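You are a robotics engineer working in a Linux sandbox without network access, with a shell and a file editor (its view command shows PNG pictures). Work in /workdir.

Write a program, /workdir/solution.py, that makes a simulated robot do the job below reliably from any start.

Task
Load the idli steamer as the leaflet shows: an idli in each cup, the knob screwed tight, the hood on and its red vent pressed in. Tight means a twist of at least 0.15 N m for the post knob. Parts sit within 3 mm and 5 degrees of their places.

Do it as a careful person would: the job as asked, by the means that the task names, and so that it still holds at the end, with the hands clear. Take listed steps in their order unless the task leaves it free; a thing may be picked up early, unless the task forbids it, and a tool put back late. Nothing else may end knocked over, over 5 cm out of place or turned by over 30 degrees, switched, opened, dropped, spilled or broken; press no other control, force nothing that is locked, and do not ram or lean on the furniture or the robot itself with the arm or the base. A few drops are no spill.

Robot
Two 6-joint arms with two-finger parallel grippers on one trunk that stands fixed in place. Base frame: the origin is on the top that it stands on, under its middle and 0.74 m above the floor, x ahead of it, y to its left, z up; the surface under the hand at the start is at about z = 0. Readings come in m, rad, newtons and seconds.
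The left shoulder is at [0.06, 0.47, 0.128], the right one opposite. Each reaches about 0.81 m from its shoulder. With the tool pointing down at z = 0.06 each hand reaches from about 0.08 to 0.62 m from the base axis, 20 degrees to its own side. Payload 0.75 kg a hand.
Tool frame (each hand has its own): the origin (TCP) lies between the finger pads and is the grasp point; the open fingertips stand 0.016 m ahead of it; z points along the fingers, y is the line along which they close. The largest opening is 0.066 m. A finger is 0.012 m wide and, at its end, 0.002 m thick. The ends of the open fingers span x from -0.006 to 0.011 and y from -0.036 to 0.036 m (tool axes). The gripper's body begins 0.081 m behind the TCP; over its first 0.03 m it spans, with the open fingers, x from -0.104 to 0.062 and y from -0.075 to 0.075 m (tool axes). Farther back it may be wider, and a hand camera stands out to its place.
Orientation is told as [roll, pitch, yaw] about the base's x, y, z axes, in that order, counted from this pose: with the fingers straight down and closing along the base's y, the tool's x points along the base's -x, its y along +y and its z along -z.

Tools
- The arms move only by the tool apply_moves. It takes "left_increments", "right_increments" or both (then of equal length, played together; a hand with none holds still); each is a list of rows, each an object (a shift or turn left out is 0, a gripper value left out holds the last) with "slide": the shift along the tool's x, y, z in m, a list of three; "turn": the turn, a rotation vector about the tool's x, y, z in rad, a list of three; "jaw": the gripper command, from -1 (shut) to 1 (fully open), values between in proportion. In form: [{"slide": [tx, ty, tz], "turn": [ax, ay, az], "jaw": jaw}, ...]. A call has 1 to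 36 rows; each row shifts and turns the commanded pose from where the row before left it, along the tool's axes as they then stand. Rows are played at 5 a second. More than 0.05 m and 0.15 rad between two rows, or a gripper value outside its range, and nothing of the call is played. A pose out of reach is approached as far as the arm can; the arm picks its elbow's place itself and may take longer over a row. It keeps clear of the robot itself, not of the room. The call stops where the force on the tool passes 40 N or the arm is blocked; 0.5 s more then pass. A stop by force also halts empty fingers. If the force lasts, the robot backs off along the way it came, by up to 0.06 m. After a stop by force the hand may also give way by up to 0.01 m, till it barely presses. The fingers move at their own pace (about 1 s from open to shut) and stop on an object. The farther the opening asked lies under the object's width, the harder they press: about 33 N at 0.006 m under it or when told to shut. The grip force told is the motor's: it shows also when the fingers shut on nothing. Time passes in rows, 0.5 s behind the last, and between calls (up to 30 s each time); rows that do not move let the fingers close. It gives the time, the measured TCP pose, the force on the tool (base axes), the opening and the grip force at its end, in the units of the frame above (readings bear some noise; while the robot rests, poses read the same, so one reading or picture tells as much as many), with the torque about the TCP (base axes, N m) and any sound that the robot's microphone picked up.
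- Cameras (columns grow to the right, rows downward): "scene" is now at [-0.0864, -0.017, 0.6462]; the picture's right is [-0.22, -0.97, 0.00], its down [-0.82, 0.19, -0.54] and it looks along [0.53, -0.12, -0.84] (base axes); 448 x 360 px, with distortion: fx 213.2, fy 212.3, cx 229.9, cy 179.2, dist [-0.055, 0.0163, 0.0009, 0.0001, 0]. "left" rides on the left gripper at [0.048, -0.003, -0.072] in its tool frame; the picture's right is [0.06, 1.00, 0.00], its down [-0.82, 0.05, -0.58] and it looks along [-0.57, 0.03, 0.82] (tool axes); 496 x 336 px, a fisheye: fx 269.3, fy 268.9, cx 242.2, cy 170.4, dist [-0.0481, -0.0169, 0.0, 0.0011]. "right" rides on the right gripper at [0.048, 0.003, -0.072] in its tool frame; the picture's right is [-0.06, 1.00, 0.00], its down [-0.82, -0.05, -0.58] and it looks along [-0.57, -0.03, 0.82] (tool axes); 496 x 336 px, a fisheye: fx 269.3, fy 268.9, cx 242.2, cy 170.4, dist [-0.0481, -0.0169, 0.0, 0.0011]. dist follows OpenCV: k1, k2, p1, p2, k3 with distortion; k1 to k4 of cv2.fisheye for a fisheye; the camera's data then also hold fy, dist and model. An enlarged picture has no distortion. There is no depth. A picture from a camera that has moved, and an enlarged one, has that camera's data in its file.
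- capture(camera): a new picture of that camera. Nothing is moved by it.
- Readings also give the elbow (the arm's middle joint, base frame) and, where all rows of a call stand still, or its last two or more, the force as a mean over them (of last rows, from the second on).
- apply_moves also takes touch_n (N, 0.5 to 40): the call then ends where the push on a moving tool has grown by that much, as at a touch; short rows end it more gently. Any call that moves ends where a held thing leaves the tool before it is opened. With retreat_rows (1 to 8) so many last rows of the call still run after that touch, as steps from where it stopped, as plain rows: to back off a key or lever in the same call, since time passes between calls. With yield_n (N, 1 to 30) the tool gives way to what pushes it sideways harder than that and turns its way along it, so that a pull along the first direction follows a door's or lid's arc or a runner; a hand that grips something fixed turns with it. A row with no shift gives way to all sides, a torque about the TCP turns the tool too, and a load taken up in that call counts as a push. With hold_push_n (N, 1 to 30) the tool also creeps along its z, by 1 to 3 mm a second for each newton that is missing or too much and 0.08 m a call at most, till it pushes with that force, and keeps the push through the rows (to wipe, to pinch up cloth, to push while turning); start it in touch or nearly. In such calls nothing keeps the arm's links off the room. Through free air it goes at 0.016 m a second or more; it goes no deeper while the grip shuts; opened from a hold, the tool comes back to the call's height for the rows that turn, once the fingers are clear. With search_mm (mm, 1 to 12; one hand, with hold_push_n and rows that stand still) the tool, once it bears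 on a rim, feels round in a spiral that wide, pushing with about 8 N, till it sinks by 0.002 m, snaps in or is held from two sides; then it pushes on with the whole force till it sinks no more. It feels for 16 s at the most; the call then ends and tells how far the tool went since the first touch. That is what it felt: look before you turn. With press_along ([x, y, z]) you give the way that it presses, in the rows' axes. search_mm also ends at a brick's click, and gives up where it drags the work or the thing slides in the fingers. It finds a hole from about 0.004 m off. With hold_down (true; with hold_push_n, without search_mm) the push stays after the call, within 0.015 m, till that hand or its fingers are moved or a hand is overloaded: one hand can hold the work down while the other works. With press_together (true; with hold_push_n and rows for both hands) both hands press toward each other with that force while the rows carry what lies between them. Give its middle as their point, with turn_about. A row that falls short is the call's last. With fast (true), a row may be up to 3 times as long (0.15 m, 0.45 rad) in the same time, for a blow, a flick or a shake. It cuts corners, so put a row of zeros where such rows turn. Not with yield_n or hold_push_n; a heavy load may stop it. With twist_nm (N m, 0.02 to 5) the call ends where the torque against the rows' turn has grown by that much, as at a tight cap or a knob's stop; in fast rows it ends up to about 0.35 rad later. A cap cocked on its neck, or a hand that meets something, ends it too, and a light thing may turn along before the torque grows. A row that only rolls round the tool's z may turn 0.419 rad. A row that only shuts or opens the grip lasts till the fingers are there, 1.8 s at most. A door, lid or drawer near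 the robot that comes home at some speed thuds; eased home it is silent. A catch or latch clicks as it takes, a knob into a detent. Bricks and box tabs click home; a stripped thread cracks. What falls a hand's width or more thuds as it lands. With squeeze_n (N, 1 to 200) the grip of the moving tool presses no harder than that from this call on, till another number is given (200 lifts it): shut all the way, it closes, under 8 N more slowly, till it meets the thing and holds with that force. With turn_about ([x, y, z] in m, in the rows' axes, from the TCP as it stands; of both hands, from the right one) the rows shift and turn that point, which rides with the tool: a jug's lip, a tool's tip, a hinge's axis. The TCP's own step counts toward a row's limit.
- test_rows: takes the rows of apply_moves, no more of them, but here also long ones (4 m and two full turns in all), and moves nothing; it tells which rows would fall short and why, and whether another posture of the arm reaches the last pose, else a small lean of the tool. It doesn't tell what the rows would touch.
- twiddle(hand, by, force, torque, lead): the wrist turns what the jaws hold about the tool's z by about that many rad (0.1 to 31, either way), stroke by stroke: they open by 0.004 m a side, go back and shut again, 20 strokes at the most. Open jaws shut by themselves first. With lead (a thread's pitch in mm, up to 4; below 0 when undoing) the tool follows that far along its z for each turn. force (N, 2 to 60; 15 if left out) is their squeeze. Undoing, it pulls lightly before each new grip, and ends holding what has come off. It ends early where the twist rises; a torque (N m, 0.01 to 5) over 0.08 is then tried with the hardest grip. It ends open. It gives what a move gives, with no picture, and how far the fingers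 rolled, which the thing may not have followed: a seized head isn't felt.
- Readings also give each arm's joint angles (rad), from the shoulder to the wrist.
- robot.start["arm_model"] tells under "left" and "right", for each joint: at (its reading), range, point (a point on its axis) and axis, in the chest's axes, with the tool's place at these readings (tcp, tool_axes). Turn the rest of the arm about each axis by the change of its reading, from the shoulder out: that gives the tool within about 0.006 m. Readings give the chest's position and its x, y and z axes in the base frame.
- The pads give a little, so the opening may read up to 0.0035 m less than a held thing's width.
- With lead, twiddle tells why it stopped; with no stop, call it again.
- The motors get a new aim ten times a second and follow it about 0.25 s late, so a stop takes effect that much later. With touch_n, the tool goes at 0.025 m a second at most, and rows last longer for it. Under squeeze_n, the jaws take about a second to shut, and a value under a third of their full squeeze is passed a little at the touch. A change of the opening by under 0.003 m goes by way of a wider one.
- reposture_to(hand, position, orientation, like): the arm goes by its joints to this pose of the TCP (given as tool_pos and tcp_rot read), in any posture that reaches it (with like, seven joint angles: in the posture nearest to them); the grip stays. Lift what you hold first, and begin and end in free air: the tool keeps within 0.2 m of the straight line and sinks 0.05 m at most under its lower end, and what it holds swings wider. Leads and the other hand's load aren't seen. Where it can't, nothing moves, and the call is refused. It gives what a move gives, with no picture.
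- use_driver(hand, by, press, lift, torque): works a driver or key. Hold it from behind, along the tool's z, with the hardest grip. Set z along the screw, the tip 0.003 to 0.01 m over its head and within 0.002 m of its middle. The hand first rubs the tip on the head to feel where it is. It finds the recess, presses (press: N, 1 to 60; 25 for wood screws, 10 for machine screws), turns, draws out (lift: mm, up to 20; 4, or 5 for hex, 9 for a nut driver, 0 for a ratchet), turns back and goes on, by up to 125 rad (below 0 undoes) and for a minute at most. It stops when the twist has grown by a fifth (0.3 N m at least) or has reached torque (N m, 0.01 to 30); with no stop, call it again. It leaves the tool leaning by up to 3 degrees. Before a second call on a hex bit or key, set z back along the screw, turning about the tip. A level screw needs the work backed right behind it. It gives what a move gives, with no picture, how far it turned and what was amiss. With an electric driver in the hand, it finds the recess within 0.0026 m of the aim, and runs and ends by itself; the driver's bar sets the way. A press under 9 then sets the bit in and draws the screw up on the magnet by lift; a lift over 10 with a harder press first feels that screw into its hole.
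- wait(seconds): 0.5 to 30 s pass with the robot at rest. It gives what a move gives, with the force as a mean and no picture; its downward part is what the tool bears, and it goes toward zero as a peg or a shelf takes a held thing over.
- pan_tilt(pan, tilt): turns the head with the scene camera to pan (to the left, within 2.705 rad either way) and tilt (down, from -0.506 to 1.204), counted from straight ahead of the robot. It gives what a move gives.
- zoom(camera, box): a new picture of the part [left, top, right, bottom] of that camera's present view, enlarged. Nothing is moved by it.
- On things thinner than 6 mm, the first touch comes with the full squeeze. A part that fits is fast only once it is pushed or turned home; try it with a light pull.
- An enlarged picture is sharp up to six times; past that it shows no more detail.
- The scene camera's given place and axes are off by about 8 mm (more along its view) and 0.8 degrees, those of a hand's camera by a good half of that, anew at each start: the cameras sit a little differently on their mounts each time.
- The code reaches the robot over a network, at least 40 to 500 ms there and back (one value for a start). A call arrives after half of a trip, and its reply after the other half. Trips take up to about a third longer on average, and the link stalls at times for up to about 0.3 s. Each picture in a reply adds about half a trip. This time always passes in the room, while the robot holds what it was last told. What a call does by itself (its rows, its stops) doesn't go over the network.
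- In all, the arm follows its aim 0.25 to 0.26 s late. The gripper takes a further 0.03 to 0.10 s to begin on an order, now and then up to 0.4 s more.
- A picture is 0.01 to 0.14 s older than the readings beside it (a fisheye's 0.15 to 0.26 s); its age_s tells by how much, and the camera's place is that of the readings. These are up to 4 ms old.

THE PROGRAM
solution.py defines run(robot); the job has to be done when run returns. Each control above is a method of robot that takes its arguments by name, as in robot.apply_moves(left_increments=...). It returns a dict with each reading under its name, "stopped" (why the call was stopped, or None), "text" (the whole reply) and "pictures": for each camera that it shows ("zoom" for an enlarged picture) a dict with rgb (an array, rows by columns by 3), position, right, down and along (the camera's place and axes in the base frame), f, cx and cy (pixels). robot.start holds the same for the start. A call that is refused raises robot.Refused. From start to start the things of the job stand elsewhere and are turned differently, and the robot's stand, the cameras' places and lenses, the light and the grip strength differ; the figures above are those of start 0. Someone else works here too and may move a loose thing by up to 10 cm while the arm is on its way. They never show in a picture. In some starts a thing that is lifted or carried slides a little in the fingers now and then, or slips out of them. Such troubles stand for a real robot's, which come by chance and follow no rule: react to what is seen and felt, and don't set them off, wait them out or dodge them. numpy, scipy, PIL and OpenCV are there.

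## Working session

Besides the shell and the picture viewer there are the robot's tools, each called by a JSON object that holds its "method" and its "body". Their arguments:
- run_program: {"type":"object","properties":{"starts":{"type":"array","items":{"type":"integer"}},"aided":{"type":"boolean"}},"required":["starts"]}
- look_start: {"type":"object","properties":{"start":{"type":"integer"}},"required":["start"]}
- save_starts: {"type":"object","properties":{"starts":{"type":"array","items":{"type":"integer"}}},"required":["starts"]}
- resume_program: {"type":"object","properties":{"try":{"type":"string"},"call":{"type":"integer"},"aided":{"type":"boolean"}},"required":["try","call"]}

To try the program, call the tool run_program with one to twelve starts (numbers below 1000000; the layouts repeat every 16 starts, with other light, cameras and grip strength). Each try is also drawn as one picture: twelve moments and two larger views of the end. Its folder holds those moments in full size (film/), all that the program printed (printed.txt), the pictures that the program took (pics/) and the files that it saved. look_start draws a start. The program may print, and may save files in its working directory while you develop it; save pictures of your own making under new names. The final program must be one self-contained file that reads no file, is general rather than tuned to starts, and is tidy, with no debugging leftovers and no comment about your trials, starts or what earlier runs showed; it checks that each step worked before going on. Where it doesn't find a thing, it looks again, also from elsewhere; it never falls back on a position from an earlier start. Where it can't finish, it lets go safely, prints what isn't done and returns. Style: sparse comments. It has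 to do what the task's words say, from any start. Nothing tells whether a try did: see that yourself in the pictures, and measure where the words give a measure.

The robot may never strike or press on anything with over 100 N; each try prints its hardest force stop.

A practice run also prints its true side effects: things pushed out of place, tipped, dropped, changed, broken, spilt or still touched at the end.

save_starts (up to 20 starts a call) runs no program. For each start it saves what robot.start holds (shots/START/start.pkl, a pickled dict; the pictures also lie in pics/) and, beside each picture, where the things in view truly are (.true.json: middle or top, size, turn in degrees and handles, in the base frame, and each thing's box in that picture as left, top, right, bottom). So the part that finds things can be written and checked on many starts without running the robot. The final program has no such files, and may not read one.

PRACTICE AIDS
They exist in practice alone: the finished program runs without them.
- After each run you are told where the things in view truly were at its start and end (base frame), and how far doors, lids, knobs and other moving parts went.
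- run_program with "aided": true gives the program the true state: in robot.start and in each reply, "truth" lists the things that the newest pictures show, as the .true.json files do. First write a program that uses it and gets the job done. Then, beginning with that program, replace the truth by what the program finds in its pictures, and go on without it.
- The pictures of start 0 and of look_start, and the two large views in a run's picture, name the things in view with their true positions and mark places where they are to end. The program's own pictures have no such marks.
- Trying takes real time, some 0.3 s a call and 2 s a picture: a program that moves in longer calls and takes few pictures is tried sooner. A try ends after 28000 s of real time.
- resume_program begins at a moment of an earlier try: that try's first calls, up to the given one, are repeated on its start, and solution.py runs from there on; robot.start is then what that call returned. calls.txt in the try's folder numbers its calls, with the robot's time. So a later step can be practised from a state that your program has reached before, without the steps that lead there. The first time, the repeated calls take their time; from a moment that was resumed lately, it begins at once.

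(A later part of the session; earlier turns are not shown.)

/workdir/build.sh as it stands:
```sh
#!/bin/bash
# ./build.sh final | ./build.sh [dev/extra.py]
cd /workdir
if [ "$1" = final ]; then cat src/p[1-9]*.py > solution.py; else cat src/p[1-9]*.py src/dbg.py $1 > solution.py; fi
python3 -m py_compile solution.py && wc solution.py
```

```bash
cd /workdir && cat src/p1_geom.py src/p2_shapes.py
```

```text
"""Loads the idli steamer: moulds and idlis tier by tier, then the knob, the hood and its vent."""
import itertools

import cv2
import numpy as np
from scipy.optimize import least_squares
from scipy.spatial.transform import Rotation

MM = 1e-3
rad = np.radians
EYE = np.eye(4)
DOWN = np.diag([-1., 1, -1, 1])
THIRD = 2 * np.pi / 3


# ---------------------------------------------------------------- geometry

def shift(x=0., y=0., z=0.):
    p = np.stack(np.broadcast_arrays(x, y, z), -1)
    T = np.tile(EYE, p.shape[:-1] + (1, 1))
    T[..., :3, 3] = p
    return T


def turn(axis, angle):
    T = np.tile(EYE, np.shape(angle) + (1, 1))
    i, j = {'x': (1, 2), 'y': (2, 0), 'z': (0, 1)}[axis]
    T[..., i, i] = T[..., j, j] = np.cos(angle)
    T[..., j, i] = np.sin(angle)
    T[..., i, j] = -np.sin(angle)
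    return T


def step(d):
    T = shift(*d[:3])
    T[:3, :3] = cv2.Rodrigues(np.array(d[3:6], float))[0]
    return T


def gap(T):
    return np.concatenate([T[..., :3, 3], Rotation.from_matrix(T[..., :3, :3]).as_rotvec()], -1)


def put(T, X):
    return np.asarray(X) @ np.swapaxes(T[..., :3, :3], -1, -2) + (T[..., None, :3, 3] if T.ndim > 2 else T[:3, 3])


inv = np.linalg.inv


def norm(v):
    return np.linalg.norm(v, axis=-1)


def unit(v):
    return v / (norm(v)[..., None] + 1e-12)


def wrap(a, period=2 * np.pi):
    return (a + period / 2) % period - period / 2


def ramp(x, a, b):
    return np.clip((x - a) / (b - a), 0, 1)


def circle(n):
    a = np.arange(n) * 2 * np.pi / n
    return np.c_[np.cos(a), np.sin(a), 0 * a]


def heading(T):
    return np.arctan2(T[..., 1, 0] - T[..., 0, 1], T[..., 0, 0] + T[..., 1, 1])


def lean(T):
    return np.arccos(np.clip(T[..., 2, 2], -1, 1))


def upright(T):
    return shift(*T[:3, 3]) @ turn('z', heading(T))


def squared(T, like):
    """T turned the shortest way till its three sides lie as those of like do."""
    return T @ turn('z', wrap(heading(like) - heading(T), THIRD))


def hand(yaw, tilt):
    """Fingers down, then tipped forward by tilt toward the direction yaw."""
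    return turn('z', yaw) @ turn('y', -tilt) @ DOWN


def between(A, B, u):
    d = gap(inv(A) @ B)
    return np.array([A @ step(d * t) for t in u])


# -------------------------------------------------------------- kinematics

SHOULDER = {'left': np.array([.06, .47, .128]), 'right': np.array([.06, -.47, .128])}
UPPER, CRANK, FORE, WRIST = .3, .05955, .3, .1997
LOW = np.array([-3.05, -1.81, .035, -3.05, 0, -3.05])
HIGH = np.array([3.05, 1.22, 3.1, 3.05, 2.19, 3.05])
FLANGE = shift(WRIST) @ turn('y', np.pi / 2)


def elbow(q):
    return turn('z', q[..., 0]) @ turn('y', q[..., 1]) @ shift(CRANK, 0, UPPER) @ turn('y', q[..., 2] - np.pi / 2)


def forward(q):
    """Tool pose seen from the shoulder."""
    return elbow(q) @ shift(FORE) @ turn('x', q[..., 3]) @ turn('y', q[..., 4]) @ turn('x', q[..., 5]) @ FLANGE


def inverse(T):
    """Joint angles for a tool pose seen from the shoulder; NaN where it is out of reach."""
    W = T @ inv(FLANGE)
    x, y, z = np.moveaxis(W[..., :3, 3], -1, 0)
    r, a = np.hypot(x, y), np.hypot(CRANK, UPPER)
    d = np.hypot(r, z)
    with np.errstate(invalid='ignore'):
        rise = np.arctan2(z, r) + np.arccos((a * a + d * d - FORE ** 2) / (2 * a * d))
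    swing, lift = np.arctan2(y, x), np.arctan2(UPPER, CRANK) - rise
    pitch = -np.arctan2(z - a * np.sin(rise), r - a * np.cos(rise))
    M = turn('y', -pitch) @ turn('z', -swing) @ W
    return np.stack([swing, lift, pitch - lift + np.pi / 2, np.arctan2(M[..., 1, 0], -M[..., 2, 0]),
                     np.arccos(np.clip(M[..., 0, 0], -1, 1)), np.arctan2(M[..., 0, 1], M[..., 0, 2])], -1)


def strain(q):
    """Cost of a posture; infinite at a limit, at full stretch or with a straight wrist."""
    room = np.minimum(q - LOW, HIGH - q) - [.05, .05, .5, .1, .22, .1]
    cost = (ramp(room, .3, 0) ** 2).sum(-1) + .03 * (q[..., 3] ** 2 + q[..., 5] ** 2)
    return np.where((room > 0).all(-1), cost, np.inf)


# ------------------------------------------------------- shapes of the parts

class Shape:
    """Sharp edges, conical faces and solid tests of a part; sizes are given in mm."""

    def __init__(self, colour, glossy=False):
        self.colour, self.glossy = colour, glossy
        self.edges, self.cones, self.solids = np.zeros((0, 4, 3)), [], []

    def add(self, X, tangent, normal1, normal2):
        self.edges = np.concatenate([self.edges, np.stack(np.broadcast_arrays(X * MM, tangent, normal1, normal2), 1)])

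    def line(self, a, b, normal1, normal2, n):
        a, b, normal1, normal2 = np.array([a, b, normal1, normal2], float)
        self.add(a + np.linspace(.1, .9, n)[:, None] * (b - a), unit(b - a), unit(normal1), unit(normal2))

    def lathe(self, profile, edges, cones=(), at=(0, 0, 0), keep=None, solid=True):
        P, at = np.array(profile, float), np.array(at, float)
        N = unit(np.roll(P, -1, 0) - P)[:, ::-1] * [1, -1]
        for i in edges:
            e = circle(int(np.clip(P[i, 0] * 3, 48, 144)))
            X = at + e * P[i, 0] + [0, 0, P[i, 1]]
            k = keep(X) if keep else slice(None)
            self.add(X[k], np.cross([0, 0, 1], e[k]), *[e[k] * n[0] + [0, 0, n[1]] for n in (N[i - 1], N[i])])
        self.cones += [(P[i] * MM, P[i + 1] * MM, N[i]) for i in cones]
        if solid:
            grid = np.zeros((P.max(0)[::-1] * 4 + 4).astype(int), np.uint8)
            cv2.fillPoly(grid, [np.round(P * 4 + [0, 1]).astype(np.int32)], 1)
            self.solids.append(lambda X: grid[np.clip(X[..., 2] * 4 + 1.5, 0, len(grid) - 1).astype(int), np.minimum(
                np.hypot(X[..., 0], X[..., 1]) * 4 + .5, grid.shape[1] - 1).astype(int)] > 0)
        return self

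    def hides(self, X, eye):
        depth = np.r_[np.arange(2.5, 12, 1.2), np.arange(12, 170, 2.)]
        Y = X[:, None] / MM + unit(eye - X)[:, None] * depth[:, None]
        hit = np.zeros(Y.shape[:2], bool)
        for solid in self.solids:
            hit |= solid(Y)
        return (hit & (depth * MM < norm(eye - X)[:, None])).any(1)

    def outline(self, eye):
        """Edge points seen from eye: place, tangent, outward direction and whether on the silhouette."""
        X, tangent, normal1, normal2 = self.edges.transpose(1, 0, 2)
        facing = np.array([(n * unit(eye - X)).sum(1) for n in (normal1, normal2)])
        k = facing.max(0) > .03
        found = [(X[k], tangent[k], unit(normal1 + normal2)[k], facing.min(0)[k] < .03)]
        for a, b, n in self.cones:
            cos = (a[0] - n[1] * (eye[2] - a[1]) / n[0]) / (np.hypot(*eye[:2]) + 1e-9)
            count = int(np.clip(norm(b - a) / 1.2e-3, 3, 16))
            for side in (-1, 1) if abs(cos) < 1 else ():
                B = turn('z', np.arctan2(eye[1], eye[0]) + side * np.arccos(cos))[:3, [0, 2]].T
                flank = a + np.linspace(.12, .88, count)[:, None] * (b - a)
                found.append((*np.broadcast_arrays(flank @ B, unit(b - a) @ B, n @ B), np.ones(count, bool)))
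        X, tangent, out, rim = map(np.concatenate, zip(*found))
        k = ~self.hides(X + out * 6e-4, eye)
        return X[k], tangent[k], out[k], rim[k]


COLLAR, HUB, STUD_TOP, LEDGE = 19.8, 42, 156.6, 21.5
CUPS = -42.9 * circle(3)
CUP_FLOOR, CUP_RIM = 2.6, 10.4


def dish_shape(post):
    s = Shape('green').lathe([(0, 0), (82.8, 0), (88.8, 30), (86, 30), (85, 21), (80.2, 21), (79.1, 5.2), (13, 5.2),
                              (13, 19.1), (0, 19.1)], [1, 2, 5, 6, 7, 8], [7])
    s.lathe([(0, 144.5), (4.05, 144.5), (4.05, STUD_TOP - 1.2), (3.05, STUD_TOP), (0, STUD_TOP)], [2, 3], [1, 2])
    corners = np.vstack([put(turn('z', k * 2 * np.pi / 3), [[7.75, -1.41, 0], [7.75, 1.41, 0]]) for k in range(3)])
    foot, neck, top = corners + [0, 0, COLLAR], corners + [0, 0, 133], corners * .56 + [0, 0, 144.5]
    side, taper = (unit(np.cross(np.roll(a, -1, 0) - a, b - a)) for a, b in ((foot, neck), (neck, top)))
    for k in range(6 if post else 0):
        s.line(foot[k], neck[k], side[k - 1], side[k], 24)
        s.line(neck[k], top[k], taper[k - 1], taper[k], 6)
        if k % 2:
            s.line(neck[k], neck[(k + 1) % 6], side[k], taper[k], 6)
    s.solids.append(lambda X: (X[..., 2] > 0) & (X[..., 2] < 144.5) & (
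        X @ side.T < (side * corners).sum(1) * np.interp(X[..., 2:], [133, 144.5], [1, .56])).all(-1))
    return s


def mould_shape():
    s, hub, plate, cup, floor, z = Shape('orange'), 14.36, 63.9, 30.85, 14.8, CUP_RIM

    def from_cup(X):
        return np.min([np.hypot(X[..., 0] - c[0], X[..., 1] - c[1]) for c in CUPS], 0)

    s.lathe([(0, 0), (hub, 0), (hub, z), (hub, HUB), (0, HUB)], [3], [2])
    s.lathe([(plate, z - 2), (plate, z), (hub, z), (hub, HUB)], [1, 2],
            keep=lambda X: from_cup(X) > cup + 1, solid=False)
    bowl = [(0, 0), (floor, 0), (cup, z - 1.5), (cup, z), (cup - 1, z), (floor, CUP_FLOOR), (0, CUP_FLOOR)]
    for c in CUPS:
        s.lathe(bowl, [3], at=c, keep=lambda X: norm(X[:, :2]) > plate + 1, solid=False)
        s.lathe(bowl, [5], at=c, solid=False)
    hole = 11 * circle(3)
    for k in range(3):
        s.line(hole[k - 1] + [0, 0, HUB], hole[k] + [0, 0, HUB], [0, 0, 1], -hole[k - 1] - hole[k], 14)
    s.solids.append(lambda X: ((norm(X[..., :2]) < plate) | (from_cup(X) < cup))
                    & (np.abs(X[..., 2] + 1.5 - np.interp(from_cup(X), [floor, cup], [CUP_FLOOR, z])) < 1.4))
    return s


def fingers_shape(width):
    s, eye = Shape('dark'), np.array([48, 0, -72])
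    a, b, c = np.array([[8, .08, 16], [-2, .1, 16.13], [8, 1.51, 16]]) + [0, width / MM / 2, 0]
    for p, q, out, n in ((a, b, [0, -1, 0], 12), (b, b + [-8.3, 2.5, -24], [0, -1, 0], 14),
                         (c, c + [5.2, 9.6, -24], [1, 0, 0], 14), (a, c, [1, 0, 1], 3)):
        for mirror in np.array([[1, 1, 1], [1, -1, 1]]):
            view = unit(eye - p * mirror)
            across = unit(np.cross(view, (q - p) * mirror))
            across *= np.sign(across @ (out * mirror))
            s.line(p * mirror, q * mirror, across + view, across - view, n)
    return s


class Kind:
    """rings (radius, height) outline the part for a search and columns (x, y, radius, top) for clearance.

    It is gripped where it is width wide, at that height, depth ahead of the TCP.
    """

    def __init__(self, name, shape, rings, blur, columns, width=0, height=0, depth=0):
        self.name, self.shape = name, shape
        self.rings, self.blur, self.columns = np.array(rings) * MM, blur * MM, np.array(columns) * MM
        self.width, self.depth, self.middle = width * MM, depth * MM, np.array([0, 0, height * MM])
        self.hull = np.vstack([circle(24) * r + [0, 0, z] for r, z in self.rings])


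DISH = Kind('dish', dish_shape(post=False), rings=[(82.8, 0), (89, 30)], blur=5,
            columns=[(0, 0, 89, 27), (0, 0, 7.5, 140), (0, 0, 4.2, STUD_TOP)], height=30)
MOULD = Kind('mould', mould_shape(), rings=[(68, 10)], blur=8,
             columns=[(0, 0, 64, 7), (0, 0, 14.4, HUB)] + [(x, y, 31, 7) for x, y, _ in CUPS],
             width=28.7, height=31, depth=6)
CAKE = Kind('idli', Shape('white').lathe(
            [(0, 0), (12, 0), (25.9, 8.6), (26.5, 14.8), (25.2, 16.9), (12, 21.4), (0, 22.4)], [2, 3, 4], [2]),
            rings=[(25.9, 8.6), (14, 21.5), (25.2, 16.9), (26.5, 14.8)], blur=2.5,
            columns=[(0, 0, 26.5, 15), (0, 0, 18, 22)], width=53, height=14.3, depth=12)
KNOB = Kind('knob', Shape('green', glossy=True).lathe(
            [(0, 12), (4.5, 12), (4.5, 0), (14, 0), (14, 19.5), (11.5, 22), (0, 22)], [2, 3, 4, 5], [3, 4]),
            rings=[(14, 0), (14, 19.5), (11.5, 22)], blur=2.5, columns=[(0, 0, 14, 22)], width=28, height=12, depth=10)
VENT = Kind('vent', Shape('red', glossy=True).lathe(
            [(0, 0), (4.75, 0), (5.75, 1.5), (5.75, 9.7), (12.95, 9.7), (12.95, 21.7), (10.95, 23.7), (0, 23.7)],
            [1, 4, 5, 6], [2, 4, 5]),
            rings=[(13, 9.7), (13, 21.7), (11, 23.7)], blur=2.5,
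            columns=[(0, 0, 13, 24)], width=26, height=17, depth=12)
HOOD = Kind('hood', Shape('green', glossy=True).lathe(
            [(6, 158.3), (14.95, 158.3), (14.95, 176), (7.3, 176), (6, 174.7)], [1, 2, 3, 4], [1]),
            rings=[(15, 159), (15, 176)], blur=2.5,
            columns=[(0, 0, 84, 137), (0, 0, 73, 149), (0, 0, 62, 157), (0, 0, 15, 176)],
            width=30, height=169.5, depth=9)
POST = dish_shape(post=True)
FLAT_SIDE = Shape('white').lathe([(0, 0), (12, 0), (25, 7), (26.5, 14.8), (12, 21.4), (0, 22.4)], [1, 2], [1, 2])
GLASS = Shape('clear').lathe([(0, 0), (84.5, 0), (82, 135), (61, 158), (0, 158)], [1, 2, 3], [1, 2])
```

```bash
cd /workdir && cat src/p6_job.py
```

```text
# ------------------------------------------------- knowing where things are

class Thing:
    def __init__(self, kind, T):
        self.kind, self.T = kind, T
        self.aboard = self.home = kind is DISH      # it lies on the steamer; it sits there as it should
        self.missing = self.fallen = False
        self.failed, self.bearing = [], None

    @property
    def place(self):
        return self.T[:3, 3]

    def hull(self, pad=0.):
        hull = self.kind.hull
        if self.kind is MOULD:
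            hull = np.vstack([hull * [1.09, 1.09, 1], hull * [.85, .85, 0], circle(24) * .0144 + [0, 0, HUB * MM]])
        return put(self.T, hull + pad * unit(hull * [1, 1, 0]))

    def columns(self, pad=0.):
        if lean(self.T) > .3:
            X = self.hull()
            return [(*X.mean(0)[:2], norm(X - X.mean(0)).max() + pad, X[:, 2].max() + pad)]
        return [(*put(self.T, [x, y, top / 2])[:2], r + pad, self.T[2, 3] + top + pad)
                for x, y, r, top in self.kind.columns]


AREA = np.array([.27, -.13, 0]), np.array([.36, .51])
PARK = {'left': shift(.3, .42, .3) @ DOWN, 'right': shift(.3, -.47, .3) @ DOWN}
ARM_ERROR = np.r_[[.04] * 6, [.005] * 3, [.01] * 3, [.006] * 3, [.008] * 3]
HEAD_ERROR = np.r_[.008, .008, .012, [.014] * 3]
PLAY = rad(8)       # of a mould on the post
COUNT = {MOULD: 3, HOOD: 1, KNOB: 1, VENT: 1, CAKE: 9}
SMALL = CAKE, KNOB, VENT
ANYWHERE = (.03, .03, .03, .08, .08, .2)


class World:
    """The arms, the things on the table and the cameras' calibration."""

    def __init__(self, robot):
        self.robot = robot
        self.left, self.right = self.arms = Arm(robot, 'left'), Arm(robot, 'right')
        self.things, self.leaflets, self.sightings, self.marks = [], [], [], []
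        self.head, self.head_error, self.head_gain = None, np.zeros(6), 1
        self.clutter, self.phantoms, self.bare = [], [], np.zeros((0, 3))
        self.tiers, self.calibrated, self.pad, self.credit = [], False, 0., .03

    def all(self, kind, aboard=None):
        return [t for t in self.things if t.kind is kind and aboard in (None, t.aboard)]

    def one(self, kind):
        return next(iter(self.all(kind)), None)

    def space(self, *without, extra=()):
        skip = [*without, *(arm.load for arm in self.arms)]
        columns = [c for t in [*self.things, *extra] if t not in skip and not t.missing for c in t.columns(self.pad)]
        leaflets = [(x - self.pad, y0 - self.pad, y1 + self.pad) for x, y0, y1 in self.leaflets]
        return Space(columns + [c for c in self.clutter if c not in skip], leaflets)

    def move_steamer(self, part, T):
        """Brings the part to T and the steamer with it; a mould may tilt and turn a little by itself."""
        yaw = wrap(heading(T) - heading(self.one(DISH).T), THIRD) if part.kind is MOULD else 0
        was, now = put(part.T, part.kind.middle), put(T, part.kind.middle)
        moved = shift(*now) @ turn('z', yaw * (abs(yaw) > PLAY)) @ shift(*-was)
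        own, floor = T @ inv(part.T), part.place[2] - .003
        for thing in self.things:
            if thing.aboard:
                carried = part.kind is MOULD and thing.kind in (MOULD, CAKE) and thing.place[2] > floor
                thing.T = (own if carried else moved) @ thing.T

    def go(self, arm, goal, speed=.16):
        load = None
        if arm.load:
            rims = [circle(12 + int(r * 400)) * r + [x, y, -.008] for x, y, r, _ in arm.load.kind.columns]
            load = put(arm.grip, np.vstack(rims))
        legs = self.space().route(arm, goal, arm.width, load)
        if legs:
            arm.follow(np.vstack([arm.paced(leg, speed) for leg in legs]))

    def park(self, arm):
        if norm(arm.tool()[:3, 3] - PARK[arm.side][:3, 3]) > .06:
            lift, fold = .17 * (arm.tool()[2, 3] < .29), max(.75 - arm.q[2], 0)
            if not self.things and lift + fold:
                arm.bend(arm.q + [0, -lift - fold / 2, fold, 0, -fold / 2, 0])
            self.go(arm, PARK[arm.side])

    def from_head(self, picture):
        return Cam(picture, self.head.pose @ step(self.head_error), self.head_gain)

    def overview(self):
        """The whole work area from the head, pieced together from enlarged pictures."""
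        if self.head is None:
            self.robot.pan_tilt(pan=-.08, tilt=1.02)
            picture = self.robot.capture(camera='scene')['pictures']['scene']
            self.head = Cam(picture, stated_pose(picture))
            self.head_gain = self.head.balance(grid([.25, -.1, 0], (.2, .35), .01))
        corners = np.vstack([grid(*AREA, 2 * AREA[1]), [.58, 0, .19]])
        uv = np.clip(self.head.project(corners), 3, self.head.size - 3)
        edge, zoom = np.ptp(uv, axis=0) / (3, 2), 3.4
        size = ((np.ptp(uv, axis=0) + 24) * zoom).astype(int).tolist()
        whole = dict(f=self.head.f[0] * zoom, rgb=np.zeros((*size[::-1], 3), np.uint8))
        whole['cx'], whole['cy'] = (self.head.centre - uv.min(0) + 12) * zoom
        for cell in itertools.product(range(3), range(2)):
            low = uv.min(0) + edge * cell
            box = [int(v) for v in np.r_[low - 2, low + edge + 2]]
            tile = self.robot.zoom(camera='scene', box=box)['pictures']['zoom']
            k = whole['f'] / tile['f']
            warp = np.array([[k, 0, whole['cx'] - k * tile['cx']], [0, k, whole['cy'] - k * tile['cy']]])
            cv2.warpAffine(tile['rgb'], warp, tuple(size), whole['rgb'], cv2.INTER_LINEAR, cv2.BORDER_TRANSPARENT)
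        return self.from_head(whole)

    def check_steamer(self):
        """Makes sure from the head that nobody has moved the steamer."""
        dish = self.one(DISH)
        picture = self.robot.zoom(camera='scene', box=self.head.box(dish.hull(.02)))['pictures']['zoom']
        score = likeness(self.from_head(picture), DISH, grid(dish.place, .004, .004), .005).max()
        if score < .2:
            raise Trouble('the steamer is not where it was')

    def find_leaflets(self, cam):
        """The leaflets stand behind the things, each on a long edge between table and paper."""
        x, y = np.arange(self.one(DISH).place[0] + .1, .75, .002), np.arange(-.66, .66, .004)
        rgb, seen = cam.read(cam.project(np.stack(np.broadcast_arrays(x[:, None], y, 0.), -1)))
        table = np.median(np.log(cam.read(cam.project(grid([.2, 0, 0], .15, .01)))[0] + 4), 0)
        colour = np.log(rgb + 4) - table
        pale = colour[..., 2] - colour[..., 0]
        paper = cv2.blur(ramp(pale, .1, .2) * ramp(colour[..., 1], -.1, .05) * seen, (5, 1))
        wood = cv2.blur(ramp(np.abs(pale), .16, .08) * seen, (5, 1))
        edge = np.roll(paper, -2, 0) * np.roll(wood, 4, 0)
        edge[:4] = edge[-8:] = 0
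        self.leaflets = []
        for _ in range(2):
            row = cv2.blur(edge, (1, 3)).sum(1).argmax()
            on = cv2.blur(paper[row + 1:row + 6].max(0)[None], (9, 1))[0] > .5
            runs = [r for r in np.split(np.arange(len(y)), np.flatnonzero(np.diff(on)) + 1) if on[r[0]]]
            run = max(runs, key=lambda r: edge[row, r].sum(), default=[])
            if edge[row, run].sum() > 10:
                self.leaflets.append((x[row], y[run[0]], y[run[-1]] if y[run[-1]] < .3 else .8))
                edge[:, max(run[0] - 5, 0):run[-1] + 5] = 0

    def vacant(self, places, radius, *without):
        """Whether something that wide can stand at each of the places."""
        free = np.ones(len(places), bool)
        for x, y, r, _ in self.space(*without).columns:
            free &= norm(places[:, :2] - [x, y]) > r - self.pad + radius
        for x, y0, y1 in self.leaflets:
            free &= (places[:, 0] < x - radius) | (places[:, 1] < y0 - .12) | (places[:, 1] > y1 + radius)
        return free

    def detect(self, cam, kind, middle, half, count):
        """Poses of up to count things of that kind that stand free on the table."""
        loose = [t for t in self.things if (kind is DISH if t.aboard else t.kind in (kind, *SMALL))] + self.clutter
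        others = [(t.kind.shape, t.T) for t in self.things if t.kind in (DISH, MOULD) and not (t in loose or t.missing)]
        found, radius = [], .7 * kind.columns[0, 2]
        for score, place in seek(cam, kind, middle, half, 2 * count + 1, lambda X: self.vacant(X, radius, *loose)):
            T = mould_pose(cam, place) if kind is MOULD else shift(*place)
            tip = .2 if kind is CAKE and cam.model else .02
            prior = ANYWHERE if self.pad and kind in (DISH, MOULD) else (.01, .01, .004, tip, tip, .2)
            stack = [(MOULD.shape, T @ inv(self.one(DISH).T) @ t.T) for t in self.tiers if kind is DISH]
            fit = Fit([cam], kind.shape, T, [6, 4, 2] if kind in (DISH, MOULD) else [3, 2], prior, others + stack)
            worth = (score + fit.share) / 2
            if kind is HOOD:
                worth = (worth + Fit([cam], GLASS, fit.T, [6, 3, 2], (.004, .004, .004, .01, .01, 1), others).share) / 2
            elif kind in SMALL and cam.model is None:       # from the head, gleams on steel look much alike
                worth -= .18 + .1 * sum(norm(place - p) < .02 for p in self.phantoms)
            if score > .3 and worth > .42:
                found.append((worth, fit))
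        return [fit for _, fit in sorted(found, key=lambda f: -f[0])[:count]]

    def find_steamer(self, cam):
        dish = self.one(DISH)
        for fit in self.detect(cam, DISH, *((dish.place * [1, 1, 0], .13) if dish else AREA), 1):
            T = shift(*fit.T[:2, 3])
            if dish is None:
                dish = Thing(DISH, T)
                self.things.append(dish)
                self.note('head', np.zeros(6), dish, cam, fit)
            elif self.calibrated and norm(T[:2, 3] - dish.place[:2]) > .012:
                self.move_steamer(dish, T)
                for top in self.tiers[-1:]:
                    self.move_steamer(top, squared(top.T, mould_pose(cam, top.place)))
            dish.bearing = unit(put(inv(cam.pose), fit.T[:3, 3]))

    def survey(self):
        """Looks over the table from the head and brings the things on it up to date."""
        for arm in self.arms:
            self.park(arm)
        cam, self.clutter = self.overview(), []
        self.find_steamer(cam)
        for kind in COUNT:
            if kind is HOOD and not self.leaflets and self.one(DISH):
                self.find_leaflets(cam)
            if kind is KNOB:
                self.mask(cam)
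            wanted = COUNT[kind] - len(self.all(kind, aboard=True))
            for thing, fit in self.match(kind, cam, self.detect(cam, kind, *AREA, wanted + 1) if wanted else []):
                thing.bearing = unit(put(inv(cam.pose), fit.T[:3, 3]))
                if kind is MOULD and self.pad:
                    self.note('head', np.zeros(6), thing, cam, fit)
        self.map_table(cam)

    def map_table(self, cam):
        """Finds how much bare table lies round each place, and the small things that are no parts."""
        pitch = .003
        places = grid(*AREA, pitch)
        places = places.reshape(-1, len(np.unique(places[:, 0])), 3)
        light = np.log(cam.read(cam.project(places))[0] + 4)
        hue, shade = np.diff(light), light.mean(-1)
        odd = norm(cv2.blur(hue - np.median(hue[norm(places - [.2, 0, 0]) < .2], 0), (3, 3))) > .1
        odd |= np.abs(shade - cv2.GaussianBlur(shade, (0, 0), 2)) > .13
        odd = cv2.morphologyEx(odd.astype(np.uint8), cv2.MORPH_OPEN, np.ones((2, 2)))
        room = cv2.distanceTransform(1 - odd, cv2.DIST_L2, 5) * pitch
        self.bare = np.dstack([places[..., :2], room])[::7, ::7].reshape(-1, 3)
        count, blobs = cv2.connectedComponents(odd)
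        for X in (places[blobs == i] for i in range(1, count)):
            middle, radius = X.mean(0), norm(X - X.mean(0)).max()
            if len(X) > 40 and radius < .04 and self.vacant(middle[None], .018)[0]:
                self.clutter.append((*middle[:2], radius, .022))

    def mask(self, cam):
        """Blanks out the steamer and the hood's knob."""
        for thing in [t for t in self.things if t.aboard or t.kind is HOOD and not t.missing]:
            cam.cover(thing.hull())
            if thing.kind is DISH:
                cam.cover(put(thing.T, np.vstack([circle(8) * .006, circle(8) * .004 + [0, 0, STUD_TOP * MM]])), 0)

    def match(self, kind, cam, fits):
        """Hands each pose to the thing known there, else to a missing or new one, else to one whose place is empty."""
        free, pairs = [t for t in self.all(kind, aboard=False) if all(t is not arm.load for arm in self.arms)], []

        def claim(thing, fit):
            way = norm(thing.place - fit.T[:3, 3])
            if thing.missing or way < .025:
                return way + thing.missing
            return way + (3 if cam.read(cam.project(thing.hull(.005)))[1].all() else np.inf)

        for fit in sorted(fits, key=lambda fit: min([claim(t, fit) for t in free] + [1])):
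            thing = min(free, key=lambda t: claim(t, fit), default=None)
            cost = claim(thing, fit) if thing else np.inf
            if cost > 3 and len(self.all(kind)) < COUNT[kind]:
                thing = Thing(kind, fit.T)
                self.things.append(thing)
            elif cost < 3.13:
                free.remove(thing)
            else:
                continue
            self.clutter = [c for c in self.clutter if norm(fit.T[:2, 3] - c[:2]) > .025]
            thing.fallen |= thing.missing
            thing.T, thing.missing = shift(*fit.T[:2, 3], 0) @ turn('z', heading(fit.T)), False
            pairs.append((thing, fit))
        return pairs

    def note(self, who, q, thing, cam, fit):
        """Keeps a sighting of the dish or a mould on the table for the calibration."""
        if thing not in self.marks:
            self.marks.append(thing)
        self.sightings.append((who, q, self.marks.index(thing), inv(fit.T) @ cam.pose, fit.weights(2, 4e-4, .002)))

    def solve(self):
        """Finds the errors of both arms and of the head that best explain the sightings."""
        who, q, mark, seen, root = map(np.array, zip(*self.sightings))
        start = np.array([[*t.place[:2], heading(t.T)] for t in self.marks]).ravel()

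        def residuals(x):
            eyes, marks = np.tile(self.head.pose @ step(x[36:42]), (len(who), 1, 1)), x[42:].reshape(-1, 3)
            poses = (shift(marks[:, 0], marks[:, 1]) @ turn('z', marks[:, 2]))[mark]
            for arm, error in zip(self.arms, (x[:18], x[18:36])):
                own, fingers = who == arm.side, (who == arm.side) & (mark < 0)
                eyes[own] = arm.tool(q[own], error) @ arm.lens(error)
                poses[fingers] = arm.tool(q[fingers], error)
            r = (root @ gap(seen @ inv(eyes) @ poses)[..., None]).ravel()
            errors = x[:42] / np.r_[ARM_ERROR, ARM_ERROR, HEAD_ERROR]
            return np.r_[r / (1 + (r / 2.5) ** 2) ** .25, errors, (x[42:] - start) / .1]

        guess = np.r_[self.left.error, self.right.error, self.head_error, start]
        result = least_squares(residuals, guess, x_scale=.01, max_nfev=15)
        self.left.error, self.right.error, self.head_error = np.split(result.x[:42], [18, 36])
        for thing, (x, y, yaw) in zip(self.marks, result.x[42:].reshape(-1, 3)):
            thing.T = shift(x, y) @ turn('z', yaw)

    def view(self, arm, point, yaw, tilt, near=.2):
        """Brings the hand's camera as near to the point as is safe, from a side counted from the arm's own."""
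        toward = point - arm.foot[:3, 3]
        reach = np.arange(near, .42, .02)
        poses = (shift(*point) @ hand(np.arctan2(toward[1], toward[0]) + rad(yaw), rad(tilt))
                 @ shift(-.048 + .276 * reach, 0, .072 - .961 * reach))
        space, stay = self.space(), np.stack([poses, poses], 1)
        good = np.flatnonzero(np.maximum(space.cost(arm, stay, OPEN), space.cost(arm, stay, 0)) < 2)
        if len(good):
            self.go(arm, poses[good[0]])
        return len(good) > 0

    def find_fingers(self, arm, cams):
        """Where the fingers are in the hand's pictures tells how its camera sits."""
        shape, lens = fingers_shape(arm.width), arm.lens()
        for cam in cams:
            cam.pose, cam.blind = lens, Cam(self.robot.start['pictures'][arm.side], lens).blind
        X, _, out, _ = shape.outline(lens[:3, 3])
        moves = np.array(list(itertools.product(np.arange(-14, 15, 1.), repeat=3)))[::3, None] * MM
        dark = cv2.GaussianBlur(np.mean([tint(cam.rgb, 'dark') for cam in cams], 0) ** 2, (0, 0), 1.5)
        sides = (cams[0].project(X[::3] + out[::3] * side + moves) for side in (-.0012, .0012))
        inner, outer = (dark[tuple(np.clip(uv, 0, cams[0].size - 1).astype(int).T[::-1])] for uv in sides)
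        guess = shift(*moves[(inner - outer).sum(0).argmax(), 0])
        fit = Fit(cams, shape, guess, [6, 4, 3, 2, 2], [.004] * 3 + [.006] * 3)
        if fit.share > .4:
            self.sightings.append((arm.side, np.zeros(6), -1, inv(fit.T) @ lens, fit.weights(8, 1e-4, .004)))

    def study(self, arm, cam, first):
        """Fits the dish and the moulds in one picture of a hand and updates the calibration."""
        for thing in sorted(self.marks, key=lambda t: t is not first):
            cam.pose = arm.tool() @ arm.lens()
            if cam.read(cam.project(thing.hull()))[1].mean() < .45 or norm(thing.place - cam.pose[:3, 3]) > .45:
                continue
            guess = thing.T
            if sum(s[0] == arm.side for s in self.sightings) < 6:
                found = seek(cam, thing.kind, thing.place, .06 if thing is first else .03)
                guess = shift(*found[0][1] - thing.place) @ guess if found else guess
            others = [(t.kind.shape, t.T) for t in self.marks if t is not thing]
            fit = Fit([cam], thing.kind.shape, guess, [9, 7, 5, 4, 3, 2, 2], ANYWHERE, others)
            if fit.share > .6 and fit.count > 40:
                self.note(arm.side, arm.q, thing, cam, fit)
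                if thing is first:
                    self.solve()
        if norm(arm.tool()[:3, 3] - arm.tool(error=np.zeros(18))[:3, 3]) > self.credit:
            arm.error, self.credit = np.zeros(18), self.credit + .01
            raise Trouble('something was moved while the cameras were checked')

    def find_post(self):
        """Finds how the three-sided post is turned, from close views of its top."""
        arm, dish, neck = self.right, self.one(DISH), shift(0, 0, .135)
        yaws, scores, prior = rad(np.arange(0, 120, 2)), [], [.003] * 5 + [.001]
        for yaw, tilt in ((0, 5), (-40, 20), (0, 40), (40, 20), (-20, 35), (20, 35)):
            if len(scores) < 4 and self.view(arm, dish.place + neck[:3, 3], yaw, tilt, .13):
                cam = arm.picture(put(shift(*dish.place) @ neck, .025 * np.vstack([np.eye(3), -np.eye(3)])))
                rough = Fit([cam], POST, shift(*dish.place), [30, 20, 12, 8], prior, pivot=neck).T
                turned = rough @ turn('z', yaws - heading(rough))
                fits = [Fit([cam], POST, T, [12, 6, 3], prior, pivot=neck) for T in turned]
                if max(fit.share for fit in fits) > .6:
                    scores.append([sharpness(cam, POST, fit.T) for fit in fits])
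        if len(scores) < 2:
            raise Trouble('the post was not seen well enough')
        score = np.sum(scores, 0)
        near = score.argmax() + np.arange(-2, 3)
        weight = score.take(near, mode='wrap') - score.take(near, mode='wrap').min()
        dish.T = shift(*dish.place) @ turn('z', wrap(np.average(near, weights=weight) * yaws[1], THIRD))

    def tour(self, arm, views):
        cams = []
        for thing, yaw, tilt in views:
            self.pad = .02 if sum(s[0] == arm.side for s in self.sightings) > 2 else .04
            if self.view(arm, thing.place + [0, 0, .025], yaw, tilt):
                cams.append(arm.picture())
                arm.gain = arm.gain * cams[-1].balance(self.bare[self.bare[:, 2] > .025] * [1, 1, 0]) ** (1 / len(cams))
                self.study(arm, cams[-1], thing)
        if sum(s[0] == arm.side for s in self.sightings) < 4:
            raise Trouble('the %s hand saw too little to check its camera' % arm.side)
        self.find_fingers(arm, cams)
        self.solve()
        self.park(arm)

    def calibrate(self):
        """Both hands look at the dish and the moulds from several sides."""
        for arm in self.arms:
            arm.error = np.zeros(18)
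            self.park(arm)
        self.things, self.sightings, self.marks, self.pad, self.head_error = [], [], [], .02, np.zeros(6)
        self.survey()
        if len(self.marks) < 4:
            raise Trouble('the dish and the three moulds were not all found')
        dish = self.one(DISH)
        near, middle, far = sorted(self.all(MOULD), key=lambda t: norm(t.place - SHOULDER['right']))
        self.tour(self.left, ((far, 0, 20), (middle, 45, 0), (middle, -35, 35), (near, 30, 35), (near, -40, 5)))
        self.tour(self.right, ((near, -30, 35), (middle, 0, 35), (near, 35, 10), (dish, 40, 30), (dish, 0, 0),
                               (dish, -60, 10), (dish, -25, 40), (dish, 110, -15)))
        known, self.pad = [(t.T, t.bearing) for t in self.marks], 0.
        self.survey()
        if any(norm(t.bearing - bearing) > .007 for t, (_, bearing) in zip(self.marks, known)):
            raise Trouble('something was moved while the cameras were checked')
        for thing, (T, _) in zip(self.marks, known):
            thing.T = T
        self.calibrated = True
```

```bash
cd /workdir && sed -n '305,400p' src/p7_work.py; sed -n '1,137p' src/p8_steps.py
```

```text
            thing.fallen = self.toppled(thing)
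            if not thing.fallen:
                return
            pick, options = self.pick_cost(arm, thing, tilts), []
            for spot in self.spots(thing)[:48:16]:
                stood = self.put_cost(arm, thing, spot, tilts, .03)
                options.append((stood, spot))
                for T in () if (pick + stood).min() < 6 else spot @ turn('z', YAWS[::4]) @ halfway:
                    after = (self.pick_cost(arm, Thing(kind, T), tilts, [thing]) + stood).min()
                    options.append((self.put_cost(arm, thing, T, tilts, .03) + min(after, 10) + 6, T))
            later, goal = min(options, key=lambda option: (pick + option[0]).min())
            self.take(arm, thing, tilts, later)
            self.set_down(arm, goal)
        raise Trouble('the %s does not stand up' % kind.name)


# ------------------------------------------------------------------ the job

ROLL_LIMIT = 2.7
KNOB_SEAT, VENT_SEAT, HOOD_TOP = (COLLAR + 3 * HUB) * MM, .1663, .176
TIGHT = .3
ASKEW = rad(2)
TRIES = 7


class Job(Hands):

    def __init__(self, robot):
        super().__init__(robot)
        self.checked = self.rechecks = self.squarings = 0

    def seated(self, kind):
        return [t for t in self.all(kind) if t.home]

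    def on_top(self):
        """The idlis that lie on the top mould."""
        return [t for t in self.all(CAKE, aboard=True) if t.place[2] > self.tiers[-1].place[2] - .003]

    def lacking(self, kind):
        return COUNT[kind] - sum(not t.missing for t in self.all(kind))

    def locate(self, kind):
        """Seeks things that are not accounted for: from the head, then with the hand where the head cannot see."""
        if self.lacking(kind):
            self.survey()
        self.tend(kind)
        if self.lacking(kind) and kind is KNOB and self.checked == 3:
            self.search_post()
        tall = [t.place * [1, 1, 0] for t in self.all(DISH) + self.all(HOOD, aboard=False)]
        lost = [t.place * [1, 1, 0] for t in self.all(kind) if t.missing]
        ways = (0, -10), (40, 5), (-40, 5), (0, 30)
        for point in lost + [p + .15 * unit(p) for p in tall] + list(grid([.3, -.17, 0], (.12, .3), (.24, .3))):
            if self.lacking(kind) and any(self.view(self.right, point, *way, .26) for way in ways):
                cam = self.right.picture()
                self.mask(cam)
                fits = self.detect(cam, kind, point, .16, min(COUNT[kind], 5))
                self.match(kind, cam, [fit for fit in fits if fit.good])
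                self.tend(kind)

    def tend(self, kind):
        for thing in self.all(kind, aboard=False):
            if thing.fallen and not thing.missing and kind in SMALL:
                self.stand_up(thing)

    def search_mould(self):
        """An idli that was lost on the way may have fallen on the top mould."""
        cam, mould = self.inspect(), self.tiers[-1]
        taken = np.array([t.place[:2] for t in [mould, *self.on_top()]])
        doubtful = sorted(self.all(CAKE, aboard=False), key=lambda t: 2 * t.missing + t.fallen)
        for _, place in seek(cam, CAKE, mould.place + [0, 0, .007], .07, 2,
                             lambda X: norm(X[:, None, :2] - taken).min(1) > .03):
            fit = Fit([cam], CAKE.shape, shift(*place), narrowing(cam, place, .006), (.008, .008, .004, .1, .1, .001),
                      self.screens(mould), shift(*CAKE.middle))
            if doubtful and fit.good and abs(fit.T[2, 3] - place[2]) < .012:
                idli = doubtful.pop()
                idli.T, idli.aboard, idli.missing = fit.T, True, False
                idli.home = any(norm(put(fit.T, CAKE.middle) - put(cup, CAKE.middle)) < .003 for cup in self.cups())

    def search_post(self):
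        """A knob that was lost from the hand may still be on the post."""
        cam = self.inspect()
        for score, place in seek(cam, KNOB, put(self.one(DISH).T, [0, 0, KNOB_SEAT + .004]), .006):
            for knob in self.all(KNOB) if score > .5 else ():
                knob.T, knob.aboard, knob.missing = shift(*place), True, False

    def find(self, kind):
        """The things of a kind that are still to be put; one that lies badly on the steamer comes first."""
        self.locate(kind)
        found = [t for t in self.all(kind) if not t.home and not t.missing]
        if not found:
            raise Trouble('no %s was found' % kind.name)
        return [t for t in found if t.aboard] or found

    def inspect(self):
        """Measures from above where the steamer stands; returns the picture."""
        arm, dish = self.right, self.one(DISH)
        top = (self.tiers or [dish])[-1]
        for yaw, tilt in ((0, -5), (-40, 5), (30, 15)):
            if self.view(arm, top.place + [0, 0, .02], yaw, tilt, max(.2, .26 - top.place[2])):
                cam = arm.picture(np.vstack([dish.hull(.01), top.hull(.015)]))
                if self.look(arm, top, .025, cam):
                    self.look(arm, dish, .003, cam)
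                    return cam
        raise Trouble('the steamer is not where it was')

    def thread(self, arm, seat, top, depth, slack):
        """Lowers the load by depth into or over what it meets at the height top above seat."""
        for offset in SPIRAL:
            there = shift(*offset) @ seat
            self.aim(arm, up(top + .0025, there), slack)
            if self.lower(arm, up(top - depth, there), speed=.02) < depth / 2:
                return there
            self.lower(arm, up(top + .006, there))
            self.look_at_load(arm)
        raise Trouble('the %s does not go on' % arm.load.kind.name)

    def full_stack(self):
        """Stand-ins for the steamer when it is loaded."""
        top = up((COLLAR + 2 * HUB) * MM, self.one(DISH).T)
        return [Thing(MOULD, top)] + [Thing(CAKE, top @ shift(*(cup + [0, 0, CUP_FLOOR]) * MM)) for cup in CUPS]

    def make_room(self):
        """The knob and the vent are moved now if the loaded steamer would be in the way of taking them."""
        gone, extra = self.all(MOULD, aboard=False) + self.all(CAKE, aboard=False), self.full_stack()
        for kind, tilts in ((KNOB, np.zeros(1)), (VENT, np.arange(0, 31, 10))):
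            self.locate(kind)
            for thing in self.all(kind, aboard=False):
                if not thing.missing and self.pick_cost(self.right, thing, tilts, gone, extra).min() > 4:
                    self.relay(thing, tilts, gone, extra)
            gone = gone + self.all(KNOB) + self.all(HOOD)
            extra = extra + [Thing(HOOD, up(LEDGE * MM, self.one(DISH).T))]

    def nudge(self, part, height, *moves):
        """Grips a part of the steamer at that height, as it would a knob, takes it through the moves and lets go."""
        arm, spot = self.right, up(height - KNOB.middle[2], upright(part.T))
        cost = sum(self.pick_cost(arm, Thing(KNOB, T), HUB_TILTS, [part]) for T in (spot, moves[-1] @ spot))
        if not np.isfinite(cost).any():
            raise Trouble('there is no room to grasp the ' + part.kind.name)
        goal = spot @ cheapest(KNOB, HUB_TILTS, cost)
        self.go(arm, back(goal, .05))
        arm.jaws(opening(KNOB, .013))
        arm.slide(goal)
        arm.settle(goal, [0, 0, KNOB.depth], (.001, .001, .025))
        arm.jaws(0, squeeze_n=SQUEEZE[KNOB])
        if arm.width > .004:
            arm.slide(*moves @ arm.tool(), speed=.03, free=False)
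            self.move_steamer(part, moves[-1] @ part.T)
        arm.jaws(opening(KNOB, .013))
        arm.slide(back(arm.tool(), .05))

    def draw_steamer(self):
```

```bash
cd /workdir && ./build.sh final && cp solution.py tmp/final_v13.py && grep -n "open(\|pickle\|truth\|log(\|imwrite\|np.save\|DEV" solution.py | grep -v "np.log(" ; grep -n "#" solution.py | grep -v "# ---" | cut -c1-150; python3 -m pyflakes solution.py 2>&1 | head
```

```text
  2010  12822 101511 solution.py
295:WOOD = np.array([109, 92, 73])      # the table's colour, to which all pictures are balanced
450:    if shape.colour == 'green':     # about as bright as the table: a change of colour counts for more than one of shade
456:    if shape.glossy:                # its flanks mirror what is round them
524:SLIDING = np.array([2.2, 7.5, 6.3, 3.5, 3., 2.5]) * MM     # how far a moving joint trails its command
525:STICKING = np.array([6., 11., 9., 7.5, 8., 6.5]) * MM      # how far the command must lead to start it
526:STIFFNESS = np.array([43, 265, 227, 10, 37, 10.4])         # N m for each rad that it trails
721:BARRED = [(0, 0, .066)] + [(x, y, .129) for x, y, _ in SHOULDER.values()]      # the robot keeps its fingers out
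723:SIDES = -.64, .47       # beyond these the table is not looked over, so the hands stay high
808:                    # Where lifting does not help, the ends may be tighter than is asked of the way between them.
814:                    escape = (.55 + height / 10) * (score[3:].min() >= 1)       # from too close to something
848:        self.aboard = self.home = kind is DISH      # it lies on the steamer; it sits there as it should
874:PLAY = rad(8)       # of a mould on the post
1007:            elif kind in SMALL and cam.model is None:       # from the head, gleams on steel look much alike
1312:        if kind is CAKE and .5 < fit.strength < .85:        # it may lean on something
1314:        # Nothing lies under the table.
1410:            if thing.fallen:        # it is only being put aside
1480:        for hood in self.all(HOOD, aboard=False) if thing.kind in SMALL else ():        # it may hem the thing in
1736:        # Those that the growing stack will hem in go first.
1828:        while arm.q[5] < ROLL_LIMIT - .1 and arm.tool()[2, 3] > level - .0035:      # the fingers may slide down
1968:            if arm.load:        # the last resort: down where it is, till it touches
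python3.13: No module named pyflakes
```

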